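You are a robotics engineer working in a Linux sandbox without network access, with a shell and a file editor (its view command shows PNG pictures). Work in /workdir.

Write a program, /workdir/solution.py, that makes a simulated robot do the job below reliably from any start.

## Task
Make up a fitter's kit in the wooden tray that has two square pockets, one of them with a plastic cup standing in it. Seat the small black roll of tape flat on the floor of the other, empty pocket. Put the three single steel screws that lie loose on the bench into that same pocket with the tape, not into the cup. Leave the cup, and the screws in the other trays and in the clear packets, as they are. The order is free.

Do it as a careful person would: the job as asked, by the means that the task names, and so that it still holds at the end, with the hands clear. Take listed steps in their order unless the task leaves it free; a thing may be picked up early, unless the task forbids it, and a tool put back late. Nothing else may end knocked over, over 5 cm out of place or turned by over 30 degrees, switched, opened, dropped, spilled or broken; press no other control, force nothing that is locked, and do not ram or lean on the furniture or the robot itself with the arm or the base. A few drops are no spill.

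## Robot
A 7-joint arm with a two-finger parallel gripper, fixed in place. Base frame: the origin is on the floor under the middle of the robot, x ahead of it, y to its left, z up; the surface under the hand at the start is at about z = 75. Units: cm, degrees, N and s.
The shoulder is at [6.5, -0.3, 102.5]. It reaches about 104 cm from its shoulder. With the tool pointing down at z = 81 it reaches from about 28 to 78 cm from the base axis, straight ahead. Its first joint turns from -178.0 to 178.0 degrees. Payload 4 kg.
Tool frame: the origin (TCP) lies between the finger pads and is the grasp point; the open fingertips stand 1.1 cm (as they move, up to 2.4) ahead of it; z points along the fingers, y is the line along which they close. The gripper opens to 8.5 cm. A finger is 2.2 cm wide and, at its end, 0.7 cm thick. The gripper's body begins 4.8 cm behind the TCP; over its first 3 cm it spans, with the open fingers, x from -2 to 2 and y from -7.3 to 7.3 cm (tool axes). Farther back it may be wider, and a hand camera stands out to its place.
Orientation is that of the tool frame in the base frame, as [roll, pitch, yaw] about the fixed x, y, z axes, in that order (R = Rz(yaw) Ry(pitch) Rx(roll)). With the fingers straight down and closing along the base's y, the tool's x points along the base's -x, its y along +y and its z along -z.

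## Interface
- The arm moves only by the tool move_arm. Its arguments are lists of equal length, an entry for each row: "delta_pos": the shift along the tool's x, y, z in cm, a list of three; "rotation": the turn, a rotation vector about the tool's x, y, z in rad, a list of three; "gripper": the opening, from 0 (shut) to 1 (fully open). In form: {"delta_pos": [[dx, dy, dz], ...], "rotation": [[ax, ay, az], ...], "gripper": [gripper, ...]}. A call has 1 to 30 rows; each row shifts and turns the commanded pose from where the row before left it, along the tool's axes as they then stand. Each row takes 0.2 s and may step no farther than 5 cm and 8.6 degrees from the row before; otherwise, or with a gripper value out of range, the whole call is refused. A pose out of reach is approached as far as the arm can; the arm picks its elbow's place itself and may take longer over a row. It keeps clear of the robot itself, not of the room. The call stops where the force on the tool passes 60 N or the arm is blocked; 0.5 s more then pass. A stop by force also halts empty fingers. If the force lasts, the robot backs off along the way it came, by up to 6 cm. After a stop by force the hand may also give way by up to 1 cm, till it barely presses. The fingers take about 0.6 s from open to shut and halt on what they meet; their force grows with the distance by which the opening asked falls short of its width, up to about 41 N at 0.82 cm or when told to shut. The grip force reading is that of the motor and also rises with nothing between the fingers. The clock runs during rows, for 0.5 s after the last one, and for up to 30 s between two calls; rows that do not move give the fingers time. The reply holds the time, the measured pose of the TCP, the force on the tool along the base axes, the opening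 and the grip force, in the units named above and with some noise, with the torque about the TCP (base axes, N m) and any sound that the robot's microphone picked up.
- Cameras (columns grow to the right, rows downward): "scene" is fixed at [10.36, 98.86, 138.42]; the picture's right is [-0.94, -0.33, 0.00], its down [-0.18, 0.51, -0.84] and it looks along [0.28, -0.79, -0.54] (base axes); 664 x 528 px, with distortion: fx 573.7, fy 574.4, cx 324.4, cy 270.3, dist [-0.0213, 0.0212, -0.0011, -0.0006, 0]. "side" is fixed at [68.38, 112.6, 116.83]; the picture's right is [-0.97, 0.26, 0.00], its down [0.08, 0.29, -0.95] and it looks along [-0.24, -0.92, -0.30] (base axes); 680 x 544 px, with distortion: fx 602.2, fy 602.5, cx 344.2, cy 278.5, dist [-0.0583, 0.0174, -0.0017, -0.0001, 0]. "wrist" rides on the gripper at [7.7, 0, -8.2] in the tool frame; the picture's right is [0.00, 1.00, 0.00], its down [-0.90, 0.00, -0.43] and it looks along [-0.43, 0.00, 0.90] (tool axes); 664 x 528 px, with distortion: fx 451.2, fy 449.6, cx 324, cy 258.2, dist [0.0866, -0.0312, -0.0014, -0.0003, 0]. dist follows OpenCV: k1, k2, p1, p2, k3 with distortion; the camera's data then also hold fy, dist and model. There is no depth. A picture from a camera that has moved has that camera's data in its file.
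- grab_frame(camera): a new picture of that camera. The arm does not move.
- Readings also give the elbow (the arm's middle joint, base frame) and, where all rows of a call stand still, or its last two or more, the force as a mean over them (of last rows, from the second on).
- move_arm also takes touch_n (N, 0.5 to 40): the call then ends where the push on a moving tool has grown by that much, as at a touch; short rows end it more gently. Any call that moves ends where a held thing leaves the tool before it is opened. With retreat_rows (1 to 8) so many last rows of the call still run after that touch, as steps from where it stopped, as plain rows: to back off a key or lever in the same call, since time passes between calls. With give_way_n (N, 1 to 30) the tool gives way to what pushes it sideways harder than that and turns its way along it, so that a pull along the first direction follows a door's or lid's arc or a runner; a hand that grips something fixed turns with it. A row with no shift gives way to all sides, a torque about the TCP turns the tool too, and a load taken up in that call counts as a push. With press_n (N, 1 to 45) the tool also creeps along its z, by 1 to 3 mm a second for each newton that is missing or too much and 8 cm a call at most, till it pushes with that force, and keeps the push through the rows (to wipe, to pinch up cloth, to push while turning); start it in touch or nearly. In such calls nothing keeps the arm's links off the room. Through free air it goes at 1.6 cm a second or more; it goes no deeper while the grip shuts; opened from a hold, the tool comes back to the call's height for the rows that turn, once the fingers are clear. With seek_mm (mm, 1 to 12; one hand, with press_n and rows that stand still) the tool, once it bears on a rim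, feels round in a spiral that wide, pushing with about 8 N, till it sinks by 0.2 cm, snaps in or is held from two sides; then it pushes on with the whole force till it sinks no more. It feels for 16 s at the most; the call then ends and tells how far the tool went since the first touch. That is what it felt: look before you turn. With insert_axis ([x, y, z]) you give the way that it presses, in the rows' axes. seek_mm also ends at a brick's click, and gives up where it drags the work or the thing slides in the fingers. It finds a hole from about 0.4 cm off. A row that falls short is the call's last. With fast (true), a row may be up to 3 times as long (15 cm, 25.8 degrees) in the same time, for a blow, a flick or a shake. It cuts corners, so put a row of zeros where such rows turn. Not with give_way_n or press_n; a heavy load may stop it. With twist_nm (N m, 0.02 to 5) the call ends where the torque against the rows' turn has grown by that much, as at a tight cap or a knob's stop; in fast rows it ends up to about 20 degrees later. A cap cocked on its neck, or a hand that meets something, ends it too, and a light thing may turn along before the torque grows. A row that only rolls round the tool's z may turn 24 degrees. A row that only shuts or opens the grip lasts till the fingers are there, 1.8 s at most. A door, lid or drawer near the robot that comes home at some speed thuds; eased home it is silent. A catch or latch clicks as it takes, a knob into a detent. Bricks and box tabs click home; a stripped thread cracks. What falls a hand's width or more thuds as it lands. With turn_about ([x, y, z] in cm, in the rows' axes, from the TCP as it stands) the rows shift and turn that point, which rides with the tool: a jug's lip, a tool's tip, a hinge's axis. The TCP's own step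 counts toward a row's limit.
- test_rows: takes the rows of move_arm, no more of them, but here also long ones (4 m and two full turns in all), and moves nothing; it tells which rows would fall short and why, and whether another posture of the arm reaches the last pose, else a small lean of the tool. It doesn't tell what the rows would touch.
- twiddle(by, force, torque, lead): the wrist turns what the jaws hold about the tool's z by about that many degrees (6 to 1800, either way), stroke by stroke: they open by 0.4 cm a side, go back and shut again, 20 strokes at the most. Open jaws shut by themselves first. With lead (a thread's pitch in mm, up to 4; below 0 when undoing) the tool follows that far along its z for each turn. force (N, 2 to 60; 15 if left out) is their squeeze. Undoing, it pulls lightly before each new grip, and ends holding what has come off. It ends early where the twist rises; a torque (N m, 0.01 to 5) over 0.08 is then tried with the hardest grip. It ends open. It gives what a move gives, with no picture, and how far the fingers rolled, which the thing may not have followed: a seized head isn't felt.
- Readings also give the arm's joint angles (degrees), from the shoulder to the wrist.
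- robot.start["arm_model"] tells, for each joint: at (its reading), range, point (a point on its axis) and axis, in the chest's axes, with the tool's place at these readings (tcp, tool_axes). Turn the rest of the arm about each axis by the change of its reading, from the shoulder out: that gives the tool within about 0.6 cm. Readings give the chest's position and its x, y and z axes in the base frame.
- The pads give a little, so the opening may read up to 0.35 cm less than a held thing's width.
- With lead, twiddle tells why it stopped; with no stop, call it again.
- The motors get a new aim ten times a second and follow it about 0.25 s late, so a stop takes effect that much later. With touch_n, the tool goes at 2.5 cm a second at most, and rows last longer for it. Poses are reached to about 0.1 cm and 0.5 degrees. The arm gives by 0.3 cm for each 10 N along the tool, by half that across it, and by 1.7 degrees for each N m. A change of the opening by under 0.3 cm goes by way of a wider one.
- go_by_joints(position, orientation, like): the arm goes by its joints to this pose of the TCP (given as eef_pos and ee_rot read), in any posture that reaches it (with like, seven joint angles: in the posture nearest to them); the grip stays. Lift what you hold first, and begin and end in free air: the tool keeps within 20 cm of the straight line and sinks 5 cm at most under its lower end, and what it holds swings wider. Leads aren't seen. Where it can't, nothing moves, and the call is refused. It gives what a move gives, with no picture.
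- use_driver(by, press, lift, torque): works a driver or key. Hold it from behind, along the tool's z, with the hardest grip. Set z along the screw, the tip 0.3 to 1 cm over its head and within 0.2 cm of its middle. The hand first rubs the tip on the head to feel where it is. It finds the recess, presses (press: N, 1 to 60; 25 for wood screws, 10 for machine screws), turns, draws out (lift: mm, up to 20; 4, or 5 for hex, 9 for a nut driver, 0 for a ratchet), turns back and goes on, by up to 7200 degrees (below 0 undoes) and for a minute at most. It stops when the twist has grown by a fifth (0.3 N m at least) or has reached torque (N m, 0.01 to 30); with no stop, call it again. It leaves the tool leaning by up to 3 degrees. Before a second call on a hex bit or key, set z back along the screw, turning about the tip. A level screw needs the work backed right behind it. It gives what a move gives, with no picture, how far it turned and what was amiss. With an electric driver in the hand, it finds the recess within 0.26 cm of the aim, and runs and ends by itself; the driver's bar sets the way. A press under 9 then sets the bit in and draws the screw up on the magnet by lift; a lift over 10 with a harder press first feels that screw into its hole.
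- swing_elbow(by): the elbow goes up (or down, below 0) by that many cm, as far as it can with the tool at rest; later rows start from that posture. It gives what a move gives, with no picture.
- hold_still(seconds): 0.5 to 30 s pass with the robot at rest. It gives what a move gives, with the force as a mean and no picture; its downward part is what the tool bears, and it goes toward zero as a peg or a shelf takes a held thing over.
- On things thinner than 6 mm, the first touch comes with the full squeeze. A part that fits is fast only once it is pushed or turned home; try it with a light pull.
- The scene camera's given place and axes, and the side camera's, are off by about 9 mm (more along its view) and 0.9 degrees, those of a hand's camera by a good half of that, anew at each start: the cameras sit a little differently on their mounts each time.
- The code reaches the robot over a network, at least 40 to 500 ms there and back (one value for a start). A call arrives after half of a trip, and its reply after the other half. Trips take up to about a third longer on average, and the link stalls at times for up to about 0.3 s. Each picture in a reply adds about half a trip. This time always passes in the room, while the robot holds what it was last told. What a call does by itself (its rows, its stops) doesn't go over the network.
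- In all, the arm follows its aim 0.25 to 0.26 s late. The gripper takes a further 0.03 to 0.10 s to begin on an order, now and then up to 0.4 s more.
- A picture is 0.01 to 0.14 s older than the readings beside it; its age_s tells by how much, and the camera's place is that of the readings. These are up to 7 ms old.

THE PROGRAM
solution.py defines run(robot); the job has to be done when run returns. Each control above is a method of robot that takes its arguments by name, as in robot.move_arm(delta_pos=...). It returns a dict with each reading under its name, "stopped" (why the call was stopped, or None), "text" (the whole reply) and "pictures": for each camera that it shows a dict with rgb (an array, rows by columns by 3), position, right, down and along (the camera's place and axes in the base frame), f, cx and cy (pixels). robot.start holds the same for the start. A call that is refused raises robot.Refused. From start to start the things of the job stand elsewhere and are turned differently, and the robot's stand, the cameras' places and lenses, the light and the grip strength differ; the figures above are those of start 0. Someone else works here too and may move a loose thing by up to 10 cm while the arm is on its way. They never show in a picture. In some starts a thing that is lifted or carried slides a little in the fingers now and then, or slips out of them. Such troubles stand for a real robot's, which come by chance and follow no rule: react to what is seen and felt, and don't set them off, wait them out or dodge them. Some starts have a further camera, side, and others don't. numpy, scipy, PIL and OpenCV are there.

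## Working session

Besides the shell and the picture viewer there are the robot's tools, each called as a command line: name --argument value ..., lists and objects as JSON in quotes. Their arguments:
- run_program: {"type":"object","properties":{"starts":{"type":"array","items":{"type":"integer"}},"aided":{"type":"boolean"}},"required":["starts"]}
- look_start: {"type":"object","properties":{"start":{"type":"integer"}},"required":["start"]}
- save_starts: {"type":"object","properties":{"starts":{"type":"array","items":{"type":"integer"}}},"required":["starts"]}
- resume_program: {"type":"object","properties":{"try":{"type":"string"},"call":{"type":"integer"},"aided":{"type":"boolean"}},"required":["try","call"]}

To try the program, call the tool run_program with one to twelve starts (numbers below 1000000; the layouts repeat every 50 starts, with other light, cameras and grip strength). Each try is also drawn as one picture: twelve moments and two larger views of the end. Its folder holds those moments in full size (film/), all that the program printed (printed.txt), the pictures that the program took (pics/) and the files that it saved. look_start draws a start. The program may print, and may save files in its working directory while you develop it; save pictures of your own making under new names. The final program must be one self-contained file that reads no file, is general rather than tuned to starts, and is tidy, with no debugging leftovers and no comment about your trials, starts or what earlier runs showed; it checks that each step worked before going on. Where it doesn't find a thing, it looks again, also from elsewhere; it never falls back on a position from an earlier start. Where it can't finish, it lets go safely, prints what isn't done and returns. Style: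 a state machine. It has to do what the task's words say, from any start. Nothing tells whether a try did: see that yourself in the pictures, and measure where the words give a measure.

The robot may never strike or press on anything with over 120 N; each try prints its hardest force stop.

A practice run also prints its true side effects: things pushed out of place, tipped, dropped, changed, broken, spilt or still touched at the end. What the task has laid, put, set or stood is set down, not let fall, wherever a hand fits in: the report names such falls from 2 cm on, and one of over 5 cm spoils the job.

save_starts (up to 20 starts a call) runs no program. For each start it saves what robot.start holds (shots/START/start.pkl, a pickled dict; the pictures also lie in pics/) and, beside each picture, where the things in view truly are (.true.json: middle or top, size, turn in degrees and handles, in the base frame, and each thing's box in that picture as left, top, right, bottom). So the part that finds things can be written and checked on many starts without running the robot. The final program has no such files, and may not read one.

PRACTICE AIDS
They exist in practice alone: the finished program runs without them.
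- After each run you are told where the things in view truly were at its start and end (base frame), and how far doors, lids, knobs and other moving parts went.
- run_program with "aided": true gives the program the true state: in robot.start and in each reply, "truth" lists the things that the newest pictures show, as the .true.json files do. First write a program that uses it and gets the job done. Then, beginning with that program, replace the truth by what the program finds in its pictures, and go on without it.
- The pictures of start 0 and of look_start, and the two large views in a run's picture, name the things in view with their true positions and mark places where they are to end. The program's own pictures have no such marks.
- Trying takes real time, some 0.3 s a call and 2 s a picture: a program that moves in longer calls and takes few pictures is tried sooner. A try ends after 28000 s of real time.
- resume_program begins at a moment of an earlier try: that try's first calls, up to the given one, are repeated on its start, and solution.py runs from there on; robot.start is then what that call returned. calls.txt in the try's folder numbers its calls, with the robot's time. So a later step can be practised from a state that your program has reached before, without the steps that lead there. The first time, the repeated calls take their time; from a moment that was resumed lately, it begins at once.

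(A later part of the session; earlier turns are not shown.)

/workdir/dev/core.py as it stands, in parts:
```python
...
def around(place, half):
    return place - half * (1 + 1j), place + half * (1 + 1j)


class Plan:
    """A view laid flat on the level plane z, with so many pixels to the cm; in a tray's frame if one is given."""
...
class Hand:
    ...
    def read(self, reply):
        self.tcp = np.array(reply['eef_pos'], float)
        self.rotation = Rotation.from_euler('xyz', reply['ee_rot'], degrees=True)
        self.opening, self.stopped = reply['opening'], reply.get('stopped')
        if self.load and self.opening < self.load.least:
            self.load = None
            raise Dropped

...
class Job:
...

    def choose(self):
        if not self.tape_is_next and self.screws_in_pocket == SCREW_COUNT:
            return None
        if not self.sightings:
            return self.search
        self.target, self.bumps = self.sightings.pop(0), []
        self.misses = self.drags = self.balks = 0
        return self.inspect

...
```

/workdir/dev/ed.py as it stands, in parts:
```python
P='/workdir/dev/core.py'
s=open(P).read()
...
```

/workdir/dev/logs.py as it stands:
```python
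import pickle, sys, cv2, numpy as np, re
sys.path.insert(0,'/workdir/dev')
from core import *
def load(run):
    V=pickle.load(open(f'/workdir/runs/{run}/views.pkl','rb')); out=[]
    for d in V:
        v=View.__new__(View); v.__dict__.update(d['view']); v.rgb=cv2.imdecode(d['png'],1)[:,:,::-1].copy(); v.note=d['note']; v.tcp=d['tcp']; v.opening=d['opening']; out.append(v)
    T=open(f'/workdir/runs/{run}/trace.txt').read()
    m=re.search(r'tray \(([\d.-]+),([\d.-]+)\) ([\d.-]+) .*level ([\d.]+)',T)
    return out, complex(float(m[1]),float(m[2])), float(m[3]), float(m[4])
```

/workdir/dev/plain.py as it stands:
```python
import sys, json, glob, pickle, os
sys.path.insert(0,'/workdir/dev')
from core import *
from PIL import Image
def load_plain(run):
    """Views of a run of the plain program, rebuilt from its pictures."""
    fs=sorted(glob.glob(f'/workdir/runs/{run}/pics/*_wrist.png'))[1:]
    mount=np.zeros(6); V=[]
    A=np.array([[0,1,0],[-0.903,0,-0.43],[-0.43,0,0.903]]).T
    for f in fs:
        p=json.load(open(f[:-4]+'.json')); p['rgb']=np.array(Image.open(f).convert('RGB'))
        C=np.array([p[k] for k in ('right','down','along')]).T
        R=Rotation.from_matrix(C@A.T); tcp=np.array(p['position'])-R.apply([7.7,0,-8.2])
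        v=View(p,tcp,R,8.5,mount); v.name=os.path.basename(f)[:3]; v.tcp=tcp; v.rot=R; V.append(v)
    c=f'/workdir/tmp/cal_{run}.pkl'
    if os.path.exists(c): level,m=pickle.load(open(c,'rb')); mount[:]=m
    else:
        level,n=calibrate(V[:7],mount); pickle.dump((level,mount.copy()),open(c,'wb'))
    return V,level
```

run_program --starts '[580,581,583,585,586,588,590,593]'

```text
start 580: the program ran to its end; ended at 626 s after 304 calls; force stops 0; side effects: screw was dropped, not set down; screw was let fall 7 cm into its place; picture: runs/037_start580/film.png
truly, at the start (base frame, cm): black insulating tape middle [43.7, 42.2, 75.9], turned 74.0 degrees; divided wooden tray near part top [86.5, 12.7, 75.7], turned 11.0 degrees; screw middle [39.1, 51.6, 75.2], turned 95.0 degrees; screw middle [38.4, 72.6, 75.2], turned -162.0 degrees; screw middle [29.3, 49.1, 75.2], turned -107.0 degrees; spare phone middle [36.4, 23.2, 75.5], turned -82.0 degrees
truly, at the end (base frame, cm): black insulating tape middle [84.9, 12.4, 76.6], turned 38.0 degrees; divided wooden tray near part top [86.4, 12.7, 75.7], turned 11.0 degrees; jute sacking middle [57.4, -9.4, 76.0], its own corners [[37.2, 13.5, 75.3], [46.9, -39.6, 75.2], [79.9, -33.6, 75.4], [69.6, 17.4, 75.4]], 70% lying open
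truly, parts that move: earbud case lid turns from 0 (shut) to 100 (open) degrees: -0 at the start, -0 to -0 on the way, -0 at the end; piano switch rocker turns from 0 (shut) to 10 (open) degrees: -0 at the start, -0 to -0 on the way, 0 at the end; piano switch rocker turns from 0 (shut) to 10 (open) degrees: 0 at the start, 0 to 0 on the way, 0 at the end; piano switch rocker turns from 0 (shut) to 10 (open) degrees: 0 at the start, 0 to 0 on the way, 0 at the end; piano switch rocker turns from 0 (shut) to 10 (open) degrees: 0 at the start, 0 to 0 on the way, 0 at the end; piano switch rocker turns from 0 (shut) to 10 (open) degrees: 0 at the start, 0 to 0 on the way, 0 at the end; piano switch rocker turns from 0 (shut) to 10 (open) degrees: -0 at the start, -0 to -0 on the way, -0 at the end; piano switch rocker turns from 0 (shut) to 10 (open) degrees: 0 at the start, 0 to 0 on the way, 0 at the end
Not done: only 2 of 3 screws are in the pocket.
V | i  T c a s k | i  p c FAULT@(71.81,22.63) DROP SEARCH | i  d i i  d i  p c a s k | i  p c a s k | SEARCH | SEARCH | SEARCH | SEARCH | SEARCH .

start 581: the program ran to its end; ended at 290 s after 147 calls; force stops 0; side effects: none; picture: runs/037_start581/film.png
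truly, at the start (base frame, cm): black insulating tape middle [25.2, 58.2, 75.9], turned -56.0 degrees; screw middle [42.7, 54.7, 75.2], turned -145.0 degrees; screw middle [42.4, 39.4, 75.2], turned -117.0 degrees; screw middle [35.5, 50.7, 75.2], turned -24.0 degrees; black phone middle [49.9, 15.1, 75.9], turned -71.0 degrees; earbud case lid middle [39.9, 18.2, 77.4], turned to -0.0 degrees (shut 0.0, open 100.0); earbud case middle [39.9, 18.3, 76.0], turned -42.0 degrees; jute sacking middle [52.4, -4.4, 76.0], its own corners [[32.2, 18.5, 75.3], [41.9, -34.6, 75.2], [74.9, -28.6, 75.4], [64.6, 22.3, 75.4]], 70% lying open; small oil bottle middle [60.3, 19.6, 76.5], turned 111.0 degrees; green bottle cap middle [49.1, 26.2, 76.2], turned -90.0 degrees; oil bottle cap middle [62.4, 20.5, 76.6], turned 111.0 degrees; fennel sachet middle [50.5, 26.1, 75.4], its own corners [[46.4, 29.6, 75.4], [46.4, 22.6, 75.4], [54.5, 22.6, 75.4], [54.5, 29.6, 75.4]], 100% lying open; blanking plate middle [50.6, 30.0, 76.5], turned -180.0 degrees; pink string middle [62.2, 24.1, 75.4]; blanking plate middle [51.8, 33.5, 78.2], turned -97.0 degrees; blanking plate middle [45.4, 32.4, 76.8], turned 180.0 degrees
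truly, at the end (base frame, cm): black insulating tape middle [80.3, 17.7, 76.6], turned -125.0 degrees; divided wooden tray near part top [81.5, 17.9, 75.7], turned 10.0 degrees; screw middle [83.8, 18.3, 75.9], turned 103.0 degrees; screw middle [84.2, 18.7, 75.9], turned -74.0 degrees; screw middle [83.2, 18.2, 75.9], turned -80.0 degrees; divided wooden tray middle [85.8, 18.7, 77.9], turned 10.0 degrees; plastic cup middle [90.4, 19.6, 79.5], turned -91.0 degrees; screw tray middle [79.8, 32.7, 77.9], turned -29.0 degrees; oil bottle cap middle [62.4, 20.5, 76.6], turned 111.0 degrees; clear wrapper middle [66.0, 29.4, 75.6], its own corners [[62.2, 29.5, 75.6], [66.6, 25.7, 76.4], [69.8, 29.1, 75.3], [65.3, 33.0, 76.2]], 100% lying open; blanking plate middle [98.3, 22.4, 76.5], turned 32.0 degrees; small oil bottle middle [60.3, 19.6, 76.5], turned 111.0 degrees; pink string middle [62.2, 24.1, 75.4]; blanking plate middle [100.5, 15.8, 76.1], turned 149.0 degrees; blanking plate middle [100.4, 20.3, 75.5], turned 8.0 degrees; piano switch rocker middle [72.5, 39.2, 76.6], turned to -0.0 degrees (shut 0.0, open 10.0)
truly, parts that move: earbud case lid turns from 0 (shut) to 100 (open) degrees: -0 at the start, -0 to -0 on the way, -0 at the end; piano switch rocker turns from 0 (shut) to 10 (open) degrees: 0 at the start, 0 to 0 on the way, -0 at the end
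V | i  T c a s k | i  p c FAULT@(67.80,21.83) DROP SEARCH | i  p c a s k | i  p c a s k | i  p c a s k | .

start 583: the program ran to its end; ended at 439 s after 203 calls; force stops 0; side effects: none; picture: runs/037_start583/film.png
truly, at the start (base frame, cm): black insulating tape middle [38.9, 48.0, 75.9], turned -17.0 degrees; screw middle [35.4, 60.6, 75.2], turned -86.0 degrees; screw middle [39.3, 66.6, 75.2], turned 38.0 degrees; screw middle [44.9, 48.5, 75.2], turned 17.0 degrees; earbud case lid middle [39.9, 13.2, 77.4], turned to -0.0 degrees (shut 0.0, open 100.0); black phone middle [49.9, 10.1, 75.9], turned -71.0 degrees; earbud case middle [39.9, 13.3, 76.0], turned -42.0 degrees; green bottle cap middle [49.1, 21.2, 76.2], turned -90.0 degrees; small oil bottle middle [60.3, 14.6, 76.5], turned 111.0 degrees; fennel sachet middle [50.5, 21.1, 75.4], its own corners [[46.4, 24.6, 75.4], [46.4, 17.6, 75.4], [54.5, 17.6, 75.4], [54.5, 24.6, 75.4]], 100% lying open; blanking plate middle [50.6, 25.0, 76.5], turned -180.0 degrees; blanking plate middle [45.4, 27.4, 76.8], turned 180.0 degrees; blanking plate middle [51.8, 28.5, 78.2], turned -97.0 degrees; oil bottle cap middle [62.4, 15.5, 76.6], turned 111.0 degrees; jute sacking middle [52.4, -9.4, 76.0], its own corners [[32.2, 13.5, 75.3], [41.9, -39.6, 75.2], [74.9, -33.6, 75.4], [64.6, 17.3, 75.4]], 70% lying open; blanking plate middle [50.3, 27.7, 76.6], turned 37.0 degrees
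truly, at the end (base frame, cm): black insulating tape middle [80.0, 12.2, 76.6], turned -25.0 degrees; divided wooden tray near part top [81.5, 12.6, 75.7], turned 12.0 degrees; screw middle [83.9, 13.0, 75.9], turned 94.0 degrees; screw middle [83.4, 13.1, 75.9], turned -92.0 degrees; screw middle [84.4, 13.3, 75.9], turned -76.0 degrees; divided wooden tray middle [85.8, 13.4, 77.9], turned 12.0 degrees; plastic cup middle [90.4, 14.4, 79.5], turned -90.0 degrees; screw tray middle [79.8, 27.7, 77.9], turned -29.0 degrees; oil bottle cap middle [62.4, 15.5, 76.6], turned 111.0 degrees; clear wrapper middle [66.0, 24.4, 75.6], its own corners [[62.2, 24.5, 75.6], [66.6, 20.7, 76.4], [69.8, 24.1, 75.3], [65.3, 28.0, 76.2]], 100% lying open; blanking plate middle [98.3, 17.4, 76.5], turned 32.0 degrees; small oil bottle middle [60.3, 14.6, 76.5], turned 111.0 degrees; pink string middle [62.2, 19.1, 75.4]; blanking plate middle [100.5, 10.8, 76.1], turned 149.0 degrees; blanking plate middle [100.4, 15.3, 75.5], turned 8.0 degrees; piano switch rocker middle [72.5, 34.2, 76.6], turned to -0.0 degrees (shut 0.0, open 10.0)
truly, parts that move: earbud case lid turns from 0 (shut) to 100 (open) degrees: -0 at the start, -0 to -0 on the way, -0 at the end; piano switch rocker turns from 0 (shut) to 10 (open) degrees: 0 at the start, 0 to 0 on the way, 0 at the end; piano switch rocker turns from 0 (shut) to 10 (open) degrees: 0 at the start, 0 to 0 on the way, 0 at the end; piano switch rocker turns from 0 (shut) to 10 (open) degrees: -0 at the start, -0 to -0 on the way, -0 at the end; piano switch rocker turns from 0 (shut) to 10 (open) degrees: -0 at the start, -0 to -0 on the way, -0 at the end; piano switch rocker turns from 0 (shut) to 10 (open) degrees: 0 at the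 start, 0 to 0 on the way, 0 at the end; piano switch rocker turns from 0 (shut) to 10 (open) degrees: 0 at the start, 0 to 0 on the way, 0 at the end; piano switch rocker turns from 0 (shut) to 10 (open) degrees: -0 at the start, -0 to -0 on the way, -0 at the end
V | i  T i i  T c a s k | i  p c a s k | i  p c FAULT@(60.64,34.32) DROP SEARCH | i  d i  p c a s k | i  p c a DROP SEARCH | i  p c a s k | .

start 585: the program ran to its end; ended at 309 s after 168 calls; force stops 0; side effects: none; picture: runs/037_start585/film.png
truly, at the start (base frame, cm): black insulating tape middle [33.9, 59.3, 75.9], turned 48.0 degrees; divided wooden tray near part top [86.5, 12.7, 75.7], turned 11.0 degrees; screw middle [28.9, 31.2, 75.2], turned -66.0 degrees; screw middle [48.8, 62.1, 75.2], turned -77.0 degrees; screw middle [27.6, 48.0, 75.2], turned -47.0 degrees
truly, at the end (base frame, cm): black insulating tape middle [85.0, 12.0, 76.6], turned -4.0 degrees; divided wooden tray near part top [86.5, 12.4, 75.7], turned 12.0 degrees; screw middle [88.3, 12.9, 75.9], turned -92.0 degrees; screw middle [89.3, 13.1, 75.9], turned -75.0 degrees; screw middle [88.8, 12.9, 75.9], turned -82.0 degrees; divided wooden tray middle [90.8, 13.3, 77.9], turned 12.0 degrees; plastic cup middle [95.4, 14.3, 79.5], turned -89.0 degrees; screw tray middle [84.8, 27.7, 77.9], turned -29.0 degrees; oil bottle cap middle [67.4, 15.5, 76.6], turned 111.0 degrees; blanking plate middle [103.3, 17.4, 76.5], turned 32.0 degrees; clear wrapper middle [71.0, 24.4, 75.6], its own corners [[67.2, 24.5, 75.6], [71.6, 20.7, 76.4], [74.8, 24.1, 75.3], [70.3, 28.0, 76.2]], 100% lying open; small oil bottle middle [65.3, 14.6, 76.5], turned 111.0 degrees; pink string middle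 [67.2, 19.1, 75.4]; blanking plate middle [105.5, 10.8, 76.1], turned 149.0 degrees; blanking plate middle [105.4, 15.3, 75.5], turned 8.0 degrees; blanking plate middle [107.4, 13.2, 76.5], turned -32.0 degrees
truly, parts that move: earbud case lid turns from 0 (shut) to 100 (open) degrees: -0 at the start, -0 to -0 on the way, -0 at the end; piano switch rocker turns from 0 (shut) to 10 (open) degrees: -0 at the start, -0 to -0 on the way, -0 at the end; piano switch rocker turns from 0 (shut) to 10 (open) degrees: 0 at the start, 0 to 0 on the way, 0 at the end; piano switch rocker turns from 0 (shut) to 10 (open) degrees: 0 at the start, 0 to 0 on the way, 0 at the end; piano switch rocker turns from 0 (shut) to 10 (open) degrees: 0 at the start, 0 to 0 on the way, 0 at the end; piano switch rocker turns from 0 (shut) to 10 (open) degrees: -0 at the start, -0 to -0 on the way, -0 at the end; piano switch rocker turns from 0 (shut) to 10 (open) degrees: -0 at the start, -0 to -0 on the way, -0 at the end
V | i  T c a s k | i  p c FAULT@(66.82,33.47) DROP SEARCH | i  d i  p c a s k | i  p c a s k | i  p c a s k | .

start 586: the program ran to its end; ended at 345 s after 157 calls; force stops 0; side effects: none; picture: runs/037_start586/film.png
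truly, at the start (base frame, cm): black insulating tape middle [37.6, 39.6, 75.9], turned 50.0 degrees; screw middle [30.8, 41.8, 75.2], turned -84.0 degrees; screw middle [43.1, 44.1, 75.2], turned -86.0 degrees; screw middle [34.9, 48.8, 75.2], turned 31.0 degrees; jute sacking middle [57.4, -4.4, 76.0], its own corners [[37.2, 18.5, 75.3], [46.9, -34.6, 75.2], [79.9, -28.6, 75.4], [69.6, 22.3, 75.4]], 70% lying open; earbud case lid middle [44.9, 18.2, 77.4], turned to -0.0 degrees (shut 0.0, open 100.0); black phone middle [54.9, 15.1, 75.9], turned -71.0 degrees; earbud case middle [44.9, 18.3, 76.0], turned -42.0 degrees; small oil bottle middle [65.3, 19.6, 76.5], turned 111.0 degrees; green bottle cap middle [54.1, 26.2, 76.2], turned -90.0 degrees; fennel sachet middle [55.5, 26.1, 75.4], its own corners [[51.4, 29.6, 75.4], [51.4, 22.6, 75.4], [59.5, 22.6, 75.4], [59.5, 29.6, 75.4]], 100% lying open; oil bottle cap middle [67.4, 20.5, 76.6], turned 111.0 degrees
truly, at the end (base frame, cm): black insulating tape middle [84.8, 17.3, 76.6], turned 11.0 degrees; divided wooden tray near part top [86.2, 17.7, 75.7], turned 11.0 degrees; screw middle [88.9, 18.3, 75.9], turned -75.0 degrees; screw middle [88.4, 18.5, 75.9], turned -85.0 degrees; screw middle [87.8, 18.2, 75.9], turned -87.0 degrees; divided wooden tray middle [90.5, 18.6, 77.9], turned 11.0 degrees; plastic cup middle [95.1, 19.5, 79.5], turned -90.0 degrees; screw tray middle [84.8, 32.7, 77.9], turned -29.0 degrees; oil bottle cap middle [67.4, 20.5, 76.6], turned 111.0 degrees; blanking plate middle [103.3, 22.4, 76.5], turned 32.0 degrees; clear wrapper middle [71.0, 30.0, 75.5], its own corners [[67.2, 29.9, 75.4], [71.9, 26.4, 76.3], [74.9, 30.0, 75.2], [70.1, 33.7, 76.0]], 100% lying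 open; small oil bottle middle [65.3, 19.6, 76.5], turned 111.0 degrees; pink string middle [67.2, 24.1, 75.4]; blanking plate middle [105.5, 15.8, 76.1], turned 149.0 degrees; blanking plate middle [105.4, 20.3, 75.5], turned 8.0 degrees; blanking plate middle [107.4, 18.2, 76.5], turned -32.0 degrees
truly, parts that move: earbud case lid turns from 0 (shut) to 100 (open) degrees: -0 at the start, -0 to -0 on the way, -0 at the end; piano switch rocker turns from 0 (shut) to 10 (open) degrees: 0 at the start, 0 to 0 on the way, -0 at the end
V | i  T c a s k | i  p c FAULT@(68.44,31.76) DROP SEARCH | i  p c a s k | i  p c a s k | i  p c a s k | .

start 588: the program ran to its end; ended at 296 s after 148 calls; force stops 0; side effects: none; picture: runs/037_start588/film.png
truly, at the start (base frame, cm): black insulating tape middle [26.8, 45.6, 75.9], turned -25.0 degrees; screw middle [29.4, 34.0, 75.2], turned 88.0 degrees; screw middle [24.4, 60.9, 75.2], turned 82.0 degrees; screw middle [24.8, 37.8, 75.2], turned -4.0 degrees; earbud case lid middle [39.9, 13.2, 77.4], turned to -0.0 degrees (shut 0.0, open 100.0); black phone middle [49.9, 10.1, 75.9], turned -71.0 degrees; earbud case middle [39.9, 13.3, 76.0], turned -42.0 degrees; green bottle cap middle [49.1, 21.2, 76.2], turned -90.0 degrees; small oil bottle middle [60.3, 14.6, 76.5], turned 111.0 degrees; fennel sachet middle [50.5, 21.1, 75.4], its own corners [[46.4, 24.6, 75.4], [46.4, 17.6, 75.4], [54.5, 17.6, 75.4], [54.5, 24.6, 75.4]], 100% lying open; blanking plate middle [50.6, 25.0, 76.5], turned -180.0 degrees; oil bottle cap middle [62.4, 15.5, 76.6], turned 111.0 degrees; blanking plate middle [51.8, 28.5, 78.2], turned -97.0 degrees; blanking plate middle [45.4, 27.4, 76.8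], turned 180.0 degrees; jute sacking middle [52.4, -9.4, 76.0], its own corners [[32.2, 13.5, 75.3], [41.9, -39.6, 75.2], [74.9, -33.6, 75.4], [64.6, 17.3, 75.4]], 70% lying open; blanking plate middle [50.3, 27.7, 76.6], turned 37.0 degrees
truly, at the end (base frame, cm): black insulating tape middle [80.2, 12.0, 76.6], turned -79.0 degrees; divided wooden tray near part top [81.5, 12.4, 75.7], turned 12.0 degrees; screw middle [84.5, 12.7, 75.9], turned 98.0 degrees; screw middle [83.4, 12.8, 75.9], turned 108.0 degrees; screw middle [83.9, 13.1, 75.9], turned -76.0 degrees; divided wooden tray middle [85.7, 13.3, 77.9], turned 12.0 degrees; plastic cup middle [90.4, 14.3, 79.5], turned -89.0 degrees; screw tray middle [79.8, 27.7, 77.9], turned -29.0 degrees; oil bottle cap middle [62.4, 15.5, 76.6], turned 111.0 degrees; blanking plate middle [98.3, 17.4, 76.5], turned 32.0 degrees; clear wrapper middle [66.0, 24.4, 75.6], its own corners [[62.2, 24.5, 75.6], [66.6, 20.7, 76.4], [69.8, 24.1, 75.3], [65.3, 28.0, 76.2]], 100% lying open; small oil bottle middle [60.3, 14.6, 76.5], turned 111.0 degrees; pink string middle [62.2, 19.1, 75.4]; blanking plate middle [100.5, 10.8, 76.1], turned 149.0 degrees; blanking plate middle [100.4, 15.3, 75.5], turned 8.0 degrees; blanking plate middle [102.4, 13.2, 76.5], turned -32.0 degrees
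truly, parts that move: earbud case lid turns from 0 (shut) to 100 (open) degrees: -0 at the start, -0 to -0 on the way, -0 at the end; piano switch rocker turns from 0 (shut) to 10 (open) degrees: 0 at the start, 0 to 0 on the way, 0 at the end; piano switch rocker turns from 0 (shut) to 10 (open) degrees: 0 at the start, 0 to 0 on the way, 0 at the end; piano switch rocker turns from 0 (shut) to 10 (open) degrees: -0 at the start, -0 to -0 on the way, 0 at the end
V | i  T c a s k | i  p c FAULT@(68.86,13.55) DROP SEARCH | i  p c a s k | i  p c a s k | i  p c a s k | .

start 590: the program ran to its end; ended at 331 s after 162 calls; force stops 0; side effects: none; picture: runs/037_start590/film.png
truly, at the start (base frame, cm): black insulating tape middle [49.8, 53.3, 75.9], turned 61.0 degrees; divided wooden tray near part top [86.5, 12.7, 75.7], turned 11.0 degrees; screw middle [35.0, 44.7, 75.2], turned -44.0 degrees; screw middle [37.1, 63.8, 75.2], turned -105.0 degrees; earbud case lid middle [44.9, 13.2, 77.4], turned to -0.0 degrees (shut 0.0, open 100.0); spare phone middle [36.4, 23.2, 75.5], turned -82.0 degrees; earbud case middle [44.9, 13.3, 76.0], turned -42.0 degrees; blanking plate middle [50.4, 27.4, 76.8], turned 180.0 degrees; green bottle cap middle [54.1, 21.2, 76.2], turned -90.0 degrees; blanking plate middle [56.8, 28.5, 78.2], turned -97.0 degrees; blanking plate middle [55.6, 25.0, 76.5], turned -180.0 degrees; blanking plate middle [55.3, 27.7, 76.6], turned 37.0 degrees; fennel sachet middle [55.5, 21.1, 75.4], its own corners [[51.4, 24.6, 75.4], [51.4, 17.6, 75.4], [59.5, 17.6, 75.4], [59.5, 24.6, 75.4]], 100% lying open; black phone middle [54.9, 10.1, 75.9], turned -71.0 degrees; blanking plate middle [59.2, 28.9,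 76.4], turned -97.0 degrees; blanking plate middle [62.6, 26.1, 77.4], turned 152.0 degrees
truly, at the end (base frame, cm): black insulating tape middle [84.8, 12.1, 76.6], turned 19.0 degrees; divided wooden tray near part top [86.4, 12.4, 75.7], turned 12.0 degrees; screw middle [88.9, 13.0, 75.9], turned -80.0 degrees; screw middle [89.6, 13.4, 75.9], turned -71.0 degrees; screw middle [88.3, 12.8, 75.9], turned 98.0 degrees; divided wooden tray middle [90.6, 13.3, 77.9], turned 12.0 degrees; plastic cup middle [95.3, 14.3, 79.5], turned -90.0 degrees; screw tray middle [84.8, 27.7, 77.9], turned -29.0 degrees; oil bottle cap middle [67.4, 15.5, 76.6], turned 111.0 degrees; clear wrapper middle [71.0, 24.4, 75.6], its own corners [[67.2, 24.5, 75.6], [71.6, 20.7, 76.4], [74.8, 24.1, 75.3], [70.3, 28.0, 76.2]], 100% lying open; blanking plate middle [103.3, 17.4, 76.5], turned 32.0 degrees; small oil bottle middle [65.3, 14.6, 76.5], turned 111.0 degrees; pink string middle [67.2, 19.1, 75.4]; blanking plate middle [105.5, 10.8, 76.1], turned 149.0 degrees; blanking plate middle [105.4, 15.3, 75.5], turned 8.0 degrees; piano switch rocker middle [77.5, 34.2, 76.6], turned to -0.0 degrees (shut 0.0, open 10.0)
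truly, parts that move: earbud case lid turns from 0 (shut) to 100 (open) degrees: -0 at the start, -0 to -0 on the way, -0 at the end; piano switch rocker turns from 0 (shut) to 10 (open) degrees: -0 at the start, -0 to -0 on the way, -0 at the end; piano switch rocker turns from 0 (shut) to 10 (open) degrees: 0 at the start, 0 to 0 on the way, 0 at the end; piano switch rocker turns from 0 (shut) to 10 (open) degrees: 0 at the start, 0 to 0 on the way, 0 at the end; piano switch rocker turns from 0 (shut) to 10 (open) degrees: -0 at the start, -0 to -0 on the way, -0 at the end; piano switch rocker turns from 0 (shut) to 10 (open) degrees: -0 at the start, -0 to -0 on the way, -0 at the end; piano switch rocker turns from 0 (shut) to 10 (open) degrees: 0 at the start, 0 to 0 on the way, 0 at the end; piano switch rocker turns from 0 (shut) to 10 (open) degrees: -0 at the start, -0 to -0 on the way, -0 at the end
V | i  T c a s k | i  d i  p c FAULT@(65.66,35.08) DROP SEARCH | i  p c a s k | i  p c a s k | i  p c a s k | .

start 593: the program ran to its end; ended at 304 s after 147 calls; force stops 0; side effects: none; picture: runs/037_start593/film.png
truly, at the start (base frame, cm): black insulating tape middle [35.9, 34.5, 75.9], turned 73.0 degrees; screw middle [34.4, 43.9, 75.2], turned 146.0 degrees; screw middle [26.2, 58.7, 75.2], turned -12.0 degrees; screw middle [26.0, 32.6, 75.2], turned -134.0 degrees; spare phone middle [31.4, 23.2, 75.5], turned -82.0 degrees; blanking plate middle [45.4, 27.4, 76.8], turned 180.0 degrees; blanking plate middle [51.8, 28.5, 78.2], turned -97.0 degrees; blanking plate middle [50.3, 27.7, 76.6], turned 37.0 degrees; earbud case lid middle [39.9, 13.2, 77.4], turned to -0.0 degrees (shut 0.0, open 100.0); blanking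 plate middle [50.6, 25.0, 76.5], turned -180.0 degrees; earbud case middle [39.9, 13.3, 76.0], turned -42.0 degrees; green bottle cap middle [49.1, 21.2, 76.2], turned -90.0 degrees; blanking plate middle [54.2, 28.9, 76.4], turned -97.0 degrees; fennel sachet middle [50.5, 21.1, 75.4], its own corners [[46.4, 24.6, 75.4], [46.4, 17.6, 75.4], [54.5, 17.6, 75.4], [54.5, 24.6, 75.4]], 100% lying open
truly, at the end (base frame, cm): black insulating tape middle [80.1, 12.7, 76.6], turned 36.0 degrees; divided wooden tray near part top [81.4, 12.9, 75.7], turned 10.0 degrees; screw middle [83.7, 13.4, 75.9], turned 107.0 degrees; screw middle [83.2, 13.4, 75.9], turned -78.0 degrees; screw middle [84.3, 13.4, 75.9], turned 100.0 degrees; divided wooden tray middle [85.7, 13.7, 77.9], turned 10.0 degrees; plastic cup middle [90.4, 14.6, 79.5], turned -91.0 degrees; screw tray middle [79.8, 27.7, 77.9], turned -29.0 degrees; oil bottle cap middle [62.4, 15.5, 76.6], turned 111.0 degrees; clear wrapper middle [66.0, 24.4, 75.6], its own corners [[62.2, 24.5, 75.6], [66.6, 20.7, 76.4], [69.8, 24.1, 75.3], [65.3, 28.0, 76.2]], 100% lying open; blanking plate middle [98.3, 17.4, 76.5], turned 32.0 degrees; small oil bottle middle [60.3, 14.6, 76.5], turned 111.0 degrees; pink string middle [62.2, 19.1, 75.4]; blanking plate middle [100.5, 10.8, 76.1], turned 149.0 degrees; blanking plate middle [100.4, 15.3, 75.5], turned 8.0 degrees; piano switch rocker middle [72.5, 34.2, 76.6], turned to -0.0 degrees (shut 0.0, open 10.0)
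truly, parts that move: earbud case lid turns from 0 (shut) to 100 (open) degrees: -0 at the start, -0 to -0 on the way, -0 at the end; piano switch rocker turns from 0 (shut) to 10 (open) degrees: 0 at the start, 0 to 0 on the way, 0 at the end; piano switch rocker turns from 0 (shut) to 10 (open) degrees: 0 at the start, 0 to 0 on the way, 0 at the end; piano switch rocker turns from 0 (shut) to 10 (open) degrees: -0 at the start, -0 to -0 on the way, -0 at the end; piano switch rocker turns from 0 (shut) to 10 (open) degrees: -0 at the start, -0 to -0 on the way, -0 at the end; piano switch rocker turns from 0 (shut) to 10 (open) degrees: 0 at the start, 0 to 0 on the way, 0 at the end; piano switch rocker turns from 0 (shut) to 10 (open) degrees: -0 at the start, -0 to -0 on the way, -0 at the end; piano switch rocker turns from 0 (shut) to 10 (open) degrees: -0 at the start, -0 to -0 on the way, -0 at the end
V | i  T c a s k | i  p c FAULT@(60.41,34.63) DROP SEARCH | i  p c a s k | i  p c a s k | i  p c a s k | .
```

View /workdir/runs/037_start580/film.png

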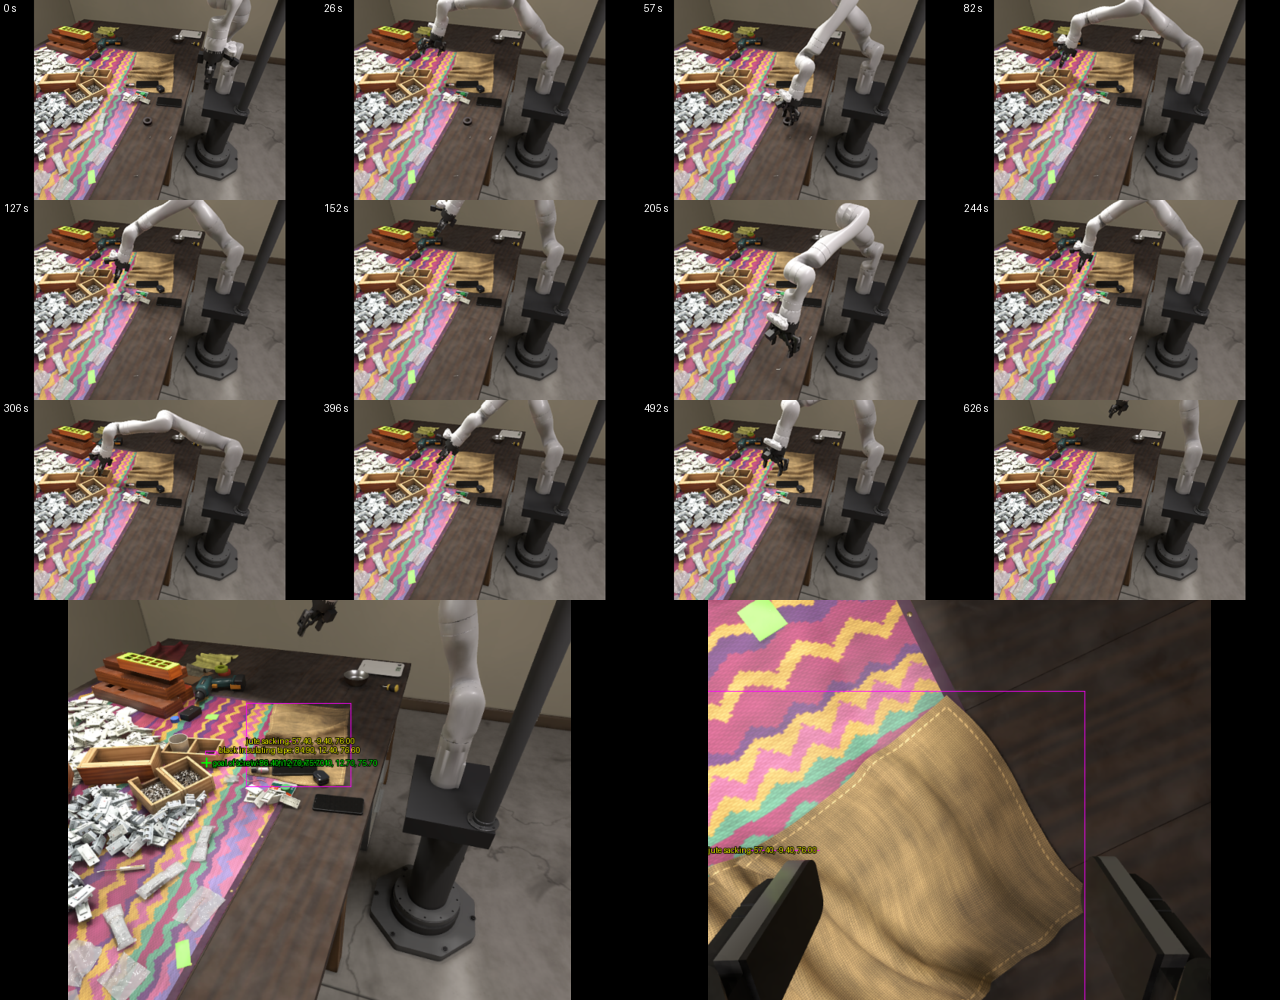

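```bash
cd /workdir; grep -n "^[A-Z]\|sightings\|target" runs/037_start580/trace.txt | cut -c1-150 | sed -n 14,80p; awk '/^CARRY/{n++} n==2' runs/037_start580/trace.txt | head -12 | cut -c1-200
```

```text
50:CHOOSE misses 0 drags 0 balks 0 searches 0 in 0
51:  target (39.03,51.61) 90 s0.51 
52:INSPECT misses 0 drags 0 balks 0 searches 0 in 0
55:  target (39.03,51.57) 96 s0.50 
56:SIZE_UP misses 0 drags 0 balks 0 searches 0 in 0
58:PINCH_SCREW misses 0 drags 0 balks 0 searches 0 in 0
64:CARRY misses 0 drags 0 balks 0 searches 0 in 0
68:AFTER_DROP misses 0 drags 0 balks 0 searches 0 in 0
69:SEARCH misses 0 drags 0 balks 0 searches 0 in 0
85:  sightings (38.38,72.61) 0.54 (29.25,49.14) 0.51 cpu 14.1
86:CHOOSE misses 0 drags 0 balks 0 searches 1 in 0
87:  target (38.38,72.61) 17 s0.54 
88:INSPECT misses 0 drags 0 balks 0 searches 1 in 0
91:  target (38.38,72.55) 19 s0.49 
92:SIZE_UP misses 0 drags 0 balks 0 searches 1 in 0
94:DRAG_SCREW misses 0 drags 0 balks 0 searches 1 in 0
100:INSPECT misses 0 drags 1 balks 0 searches 1 in 0
104:  target (38.37,69.47) 25 s0.45 
105:INSPECT misses 0 drags 1 balks 0 searches 1 in 0
108:  target (38.35,69.46) 24 s0.47 
109:SIZE_UP misses 0 drags 1 balks 0 searches 1 in 0
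111:DRAG_SCREW misses 0 drags 1 balks 0 searches 1 in 0
117:INSPECT misses 0 drags 2 balks 0 searches 1 in 0
121:  target (35.76,62.40) 163 s0.42 
122:SIZE_UP misses 0 drags 2 balks 0 searches 1 in 0
124:PINCH_SCREW misses 0 drags 2 balks 0 searches 1 in 0
130:CARRY misses 0 drags 2 balks 0 searches 1 in 0
134:AIM misses 0 drags 2 balks 0 searches 1 in 0
138:SET_DOWN misses 0 drags 2 balks 0 searches 1 in 0
143:CHECK_POCKET misses 0 drags 2 balks 0 searches 1 in 0
147:  sightings (29.25,49.14) 0.51 cpu 0.3
149:CHOOSE misses 0 drags 2 balks 0 searches 0 in 1
150:  target (29.25,49.14) 72 s0.51 
151:INSPECT misses 0 drags 0 balks 0 searches 0 in 1
154:  target (29.24,49.10) 73 s0.52 
155:SIZE_UP misses 0 drags 0 balks 0 searches 0 in 1
157:PINCH_SCREW misses 0 drags 0 balks 0 searches 0 in 1
163:CARRY misses 0 drags 0 balks 0 searches 0 in 1
167:AIM misses 0 drags 0 balks 0 searches 0 in 1
171:SET_DOWN misses 0 drags 0 balks 0 searches 0 in 1
176:CHECK_POCKET misses 0 drags 0 balks 0 searches 0 in 1
180:  sightings  cpu 0.3
182:CHOOSE misses 0 drags 0 balks 0 searches 0 in 2
183:  target (29.24,49.10) 73 s0.52 
184:SEARCH misses 0 drags 0 balks 0 searches 0 in 2
200:  sightings  cpu 14.9
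201:CHOOSE misses 0 drags 0 balks 0 searches 1 in 2
202:  target (29.24,49.10) 73 s0.52 
203:SEARCH misses 0 drags 0 balks 0 searches 1 in 2
232:  sightings  cpu 27.5
233:CHOOSE misses 0 drags 0 balks 0 searches 2 in 2
234:  target (29.24,49.10) 73 s0.52 
235:SEARCH misses 0 drags 0 balks 0 searches 2 in 2
264:  sightings  cpu 30.1
265:CHOOSE misses 0 drags 0 balks 0 searches 3 in 2
266:  target (29.24,49.10) 73 s0.52 
267:SEARCH misses 0 drags 0 balks 0 searches 3 in 2
296:  sightings  cpu 26.9
297:CHOOSE misses 0 drags 0 balks 0 searches 4 in 2
298:  target (29.24,49.10) 73 s0.52 
299:SEARCH misses 0 drags 0 balks 0 searches 4 in 2
300:  sightings  cpu 0.0
301:FINISH misses 0 drags 0 balks 0 searches 4 in 2
CARRY misses 0 drags 0 balks 0 searches 0 in 0
   t120 tip [38.76 51.42 82.73] err 0.21 F [-0.2, 1.0, -0.5] open 1.80/4N j [ 69  52  24  65 -21  67 -39]  
   t123 tip [43.46 58.6  82.94] err 0.22 F [-0.3, 0.3, 0.3] open 1.80/5N j [ 62  46   8  80 -11  31   8]  
   t131 tip [71.83 22.65 82.91] err 12.49 F [0.4, 0.9, 0.0] open 1.54/0N j [ 25  46  13  79 -20  32  17]  
AFTER_DROP misses 0 drags 0 balks 0 searches 0 in 0
SEARCH misses 0 drags 0 balks 0 searches 0 in 0
   t133 tip [71.9  22.59 96.88] err 0.31 F [0.3, 0.7, 0.2] open 1.54/0N j [ 26  38  16  68 -15  52  12]  
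   t137 tip [ 37.32  58.79 107.24] err 0.09 F [-0.3, -0.6, 0.8] open 8.53/0N j [65 28  6 72 -4 51  3]  
   view 11
   t141 tip [ 25.66  37.61 111.  ] err 0.36 F [0.3, 0.5, 0.2] open 8.53/0N j [ 66  -3   4 101   0  57   0]  
   view 12
   t146 tip [ 45.25  28.63 111.87] err 0.67 F [0.3, -1.1, -0.3] open 8.53/0N j [50  5 16 92 -2 58  2]  
```

```bash
cd /workdir; cat > /tmp/a.py <<'EOF'
import sys; sys.path.insert(0,'/workdir/dev')
from plain import *
import logs
V,tray,_,level=logs.load('037_start580')
p=72+23j
rows=[np.hstack([Plan(V[k+o],level+0.3,22,around(p,8)).rgb[:352,:352] for k in (2,3,4,5,6)]) for o in (0,11)]
Image.fromarray(np.vstack(rows)).save('/tmp/a.png')
EOF
python3 /tmp/a.py
```

```text
(no output)
```

View /tmp/a.png

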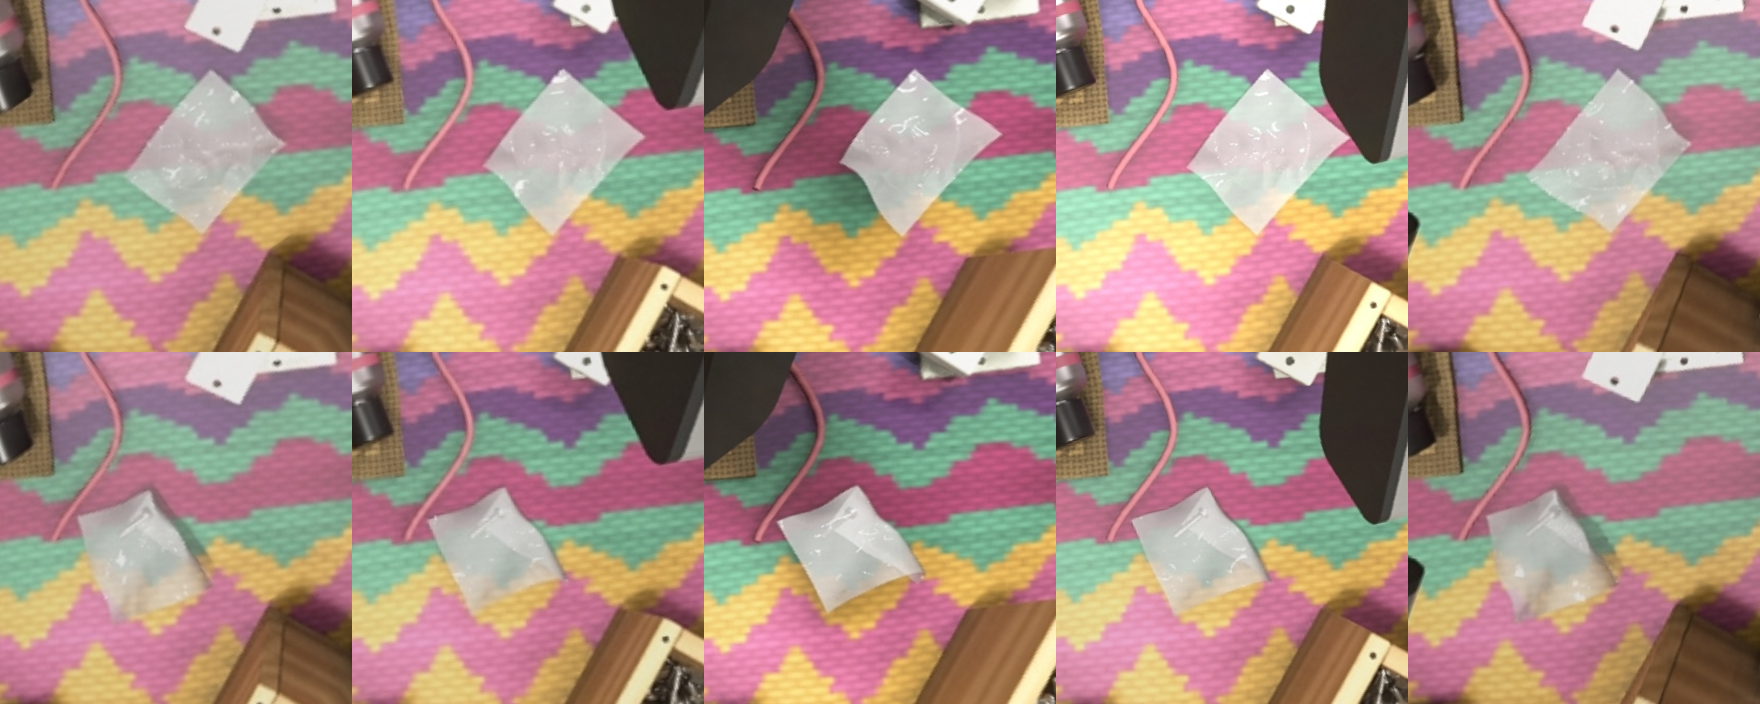

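```bash
cd /workdir; python3 - <<'EOF'
p='dev/core.py'; s=open(p).read()
a='''    def choose(self):
'''
assert s.count(a)==1
s=s.replace(a,a+'''        """Take the best sighting as the target, unless the kit is complete."""
''')
open(p,'w').write(s)
EOF
cp dev/core.py solution.py; python3 -m py_compile solution.py && rm -rf __pycache__; python3 -m pyflakes solution.py 2>&1 | head; awk 'length>120' solution.py; grep -n "open(\|pickle\|FAULT\|truth\|print(" solution.py; md5sum solution.py; wc -l solution.py
```

```text
python3.13: No module named pyflakes
758:        print('The tray with the cup was not found.')
972:            print(f'Not set down: {"the tape" if brought_tape else "a screw"} slipped and fell into the pocket.')
1013:            print('The hand could not be taken clear.')
1015:            print('Not done: the tape is not seated in the pocket.')
1017:            print(f'Not done: only {self.screws_in_pocket} of {SCREW_COUNT} screws are in the pocket.')
8d07a1cdf28310b69e24a04384f38efa  solution.py
1021 solution.py
```

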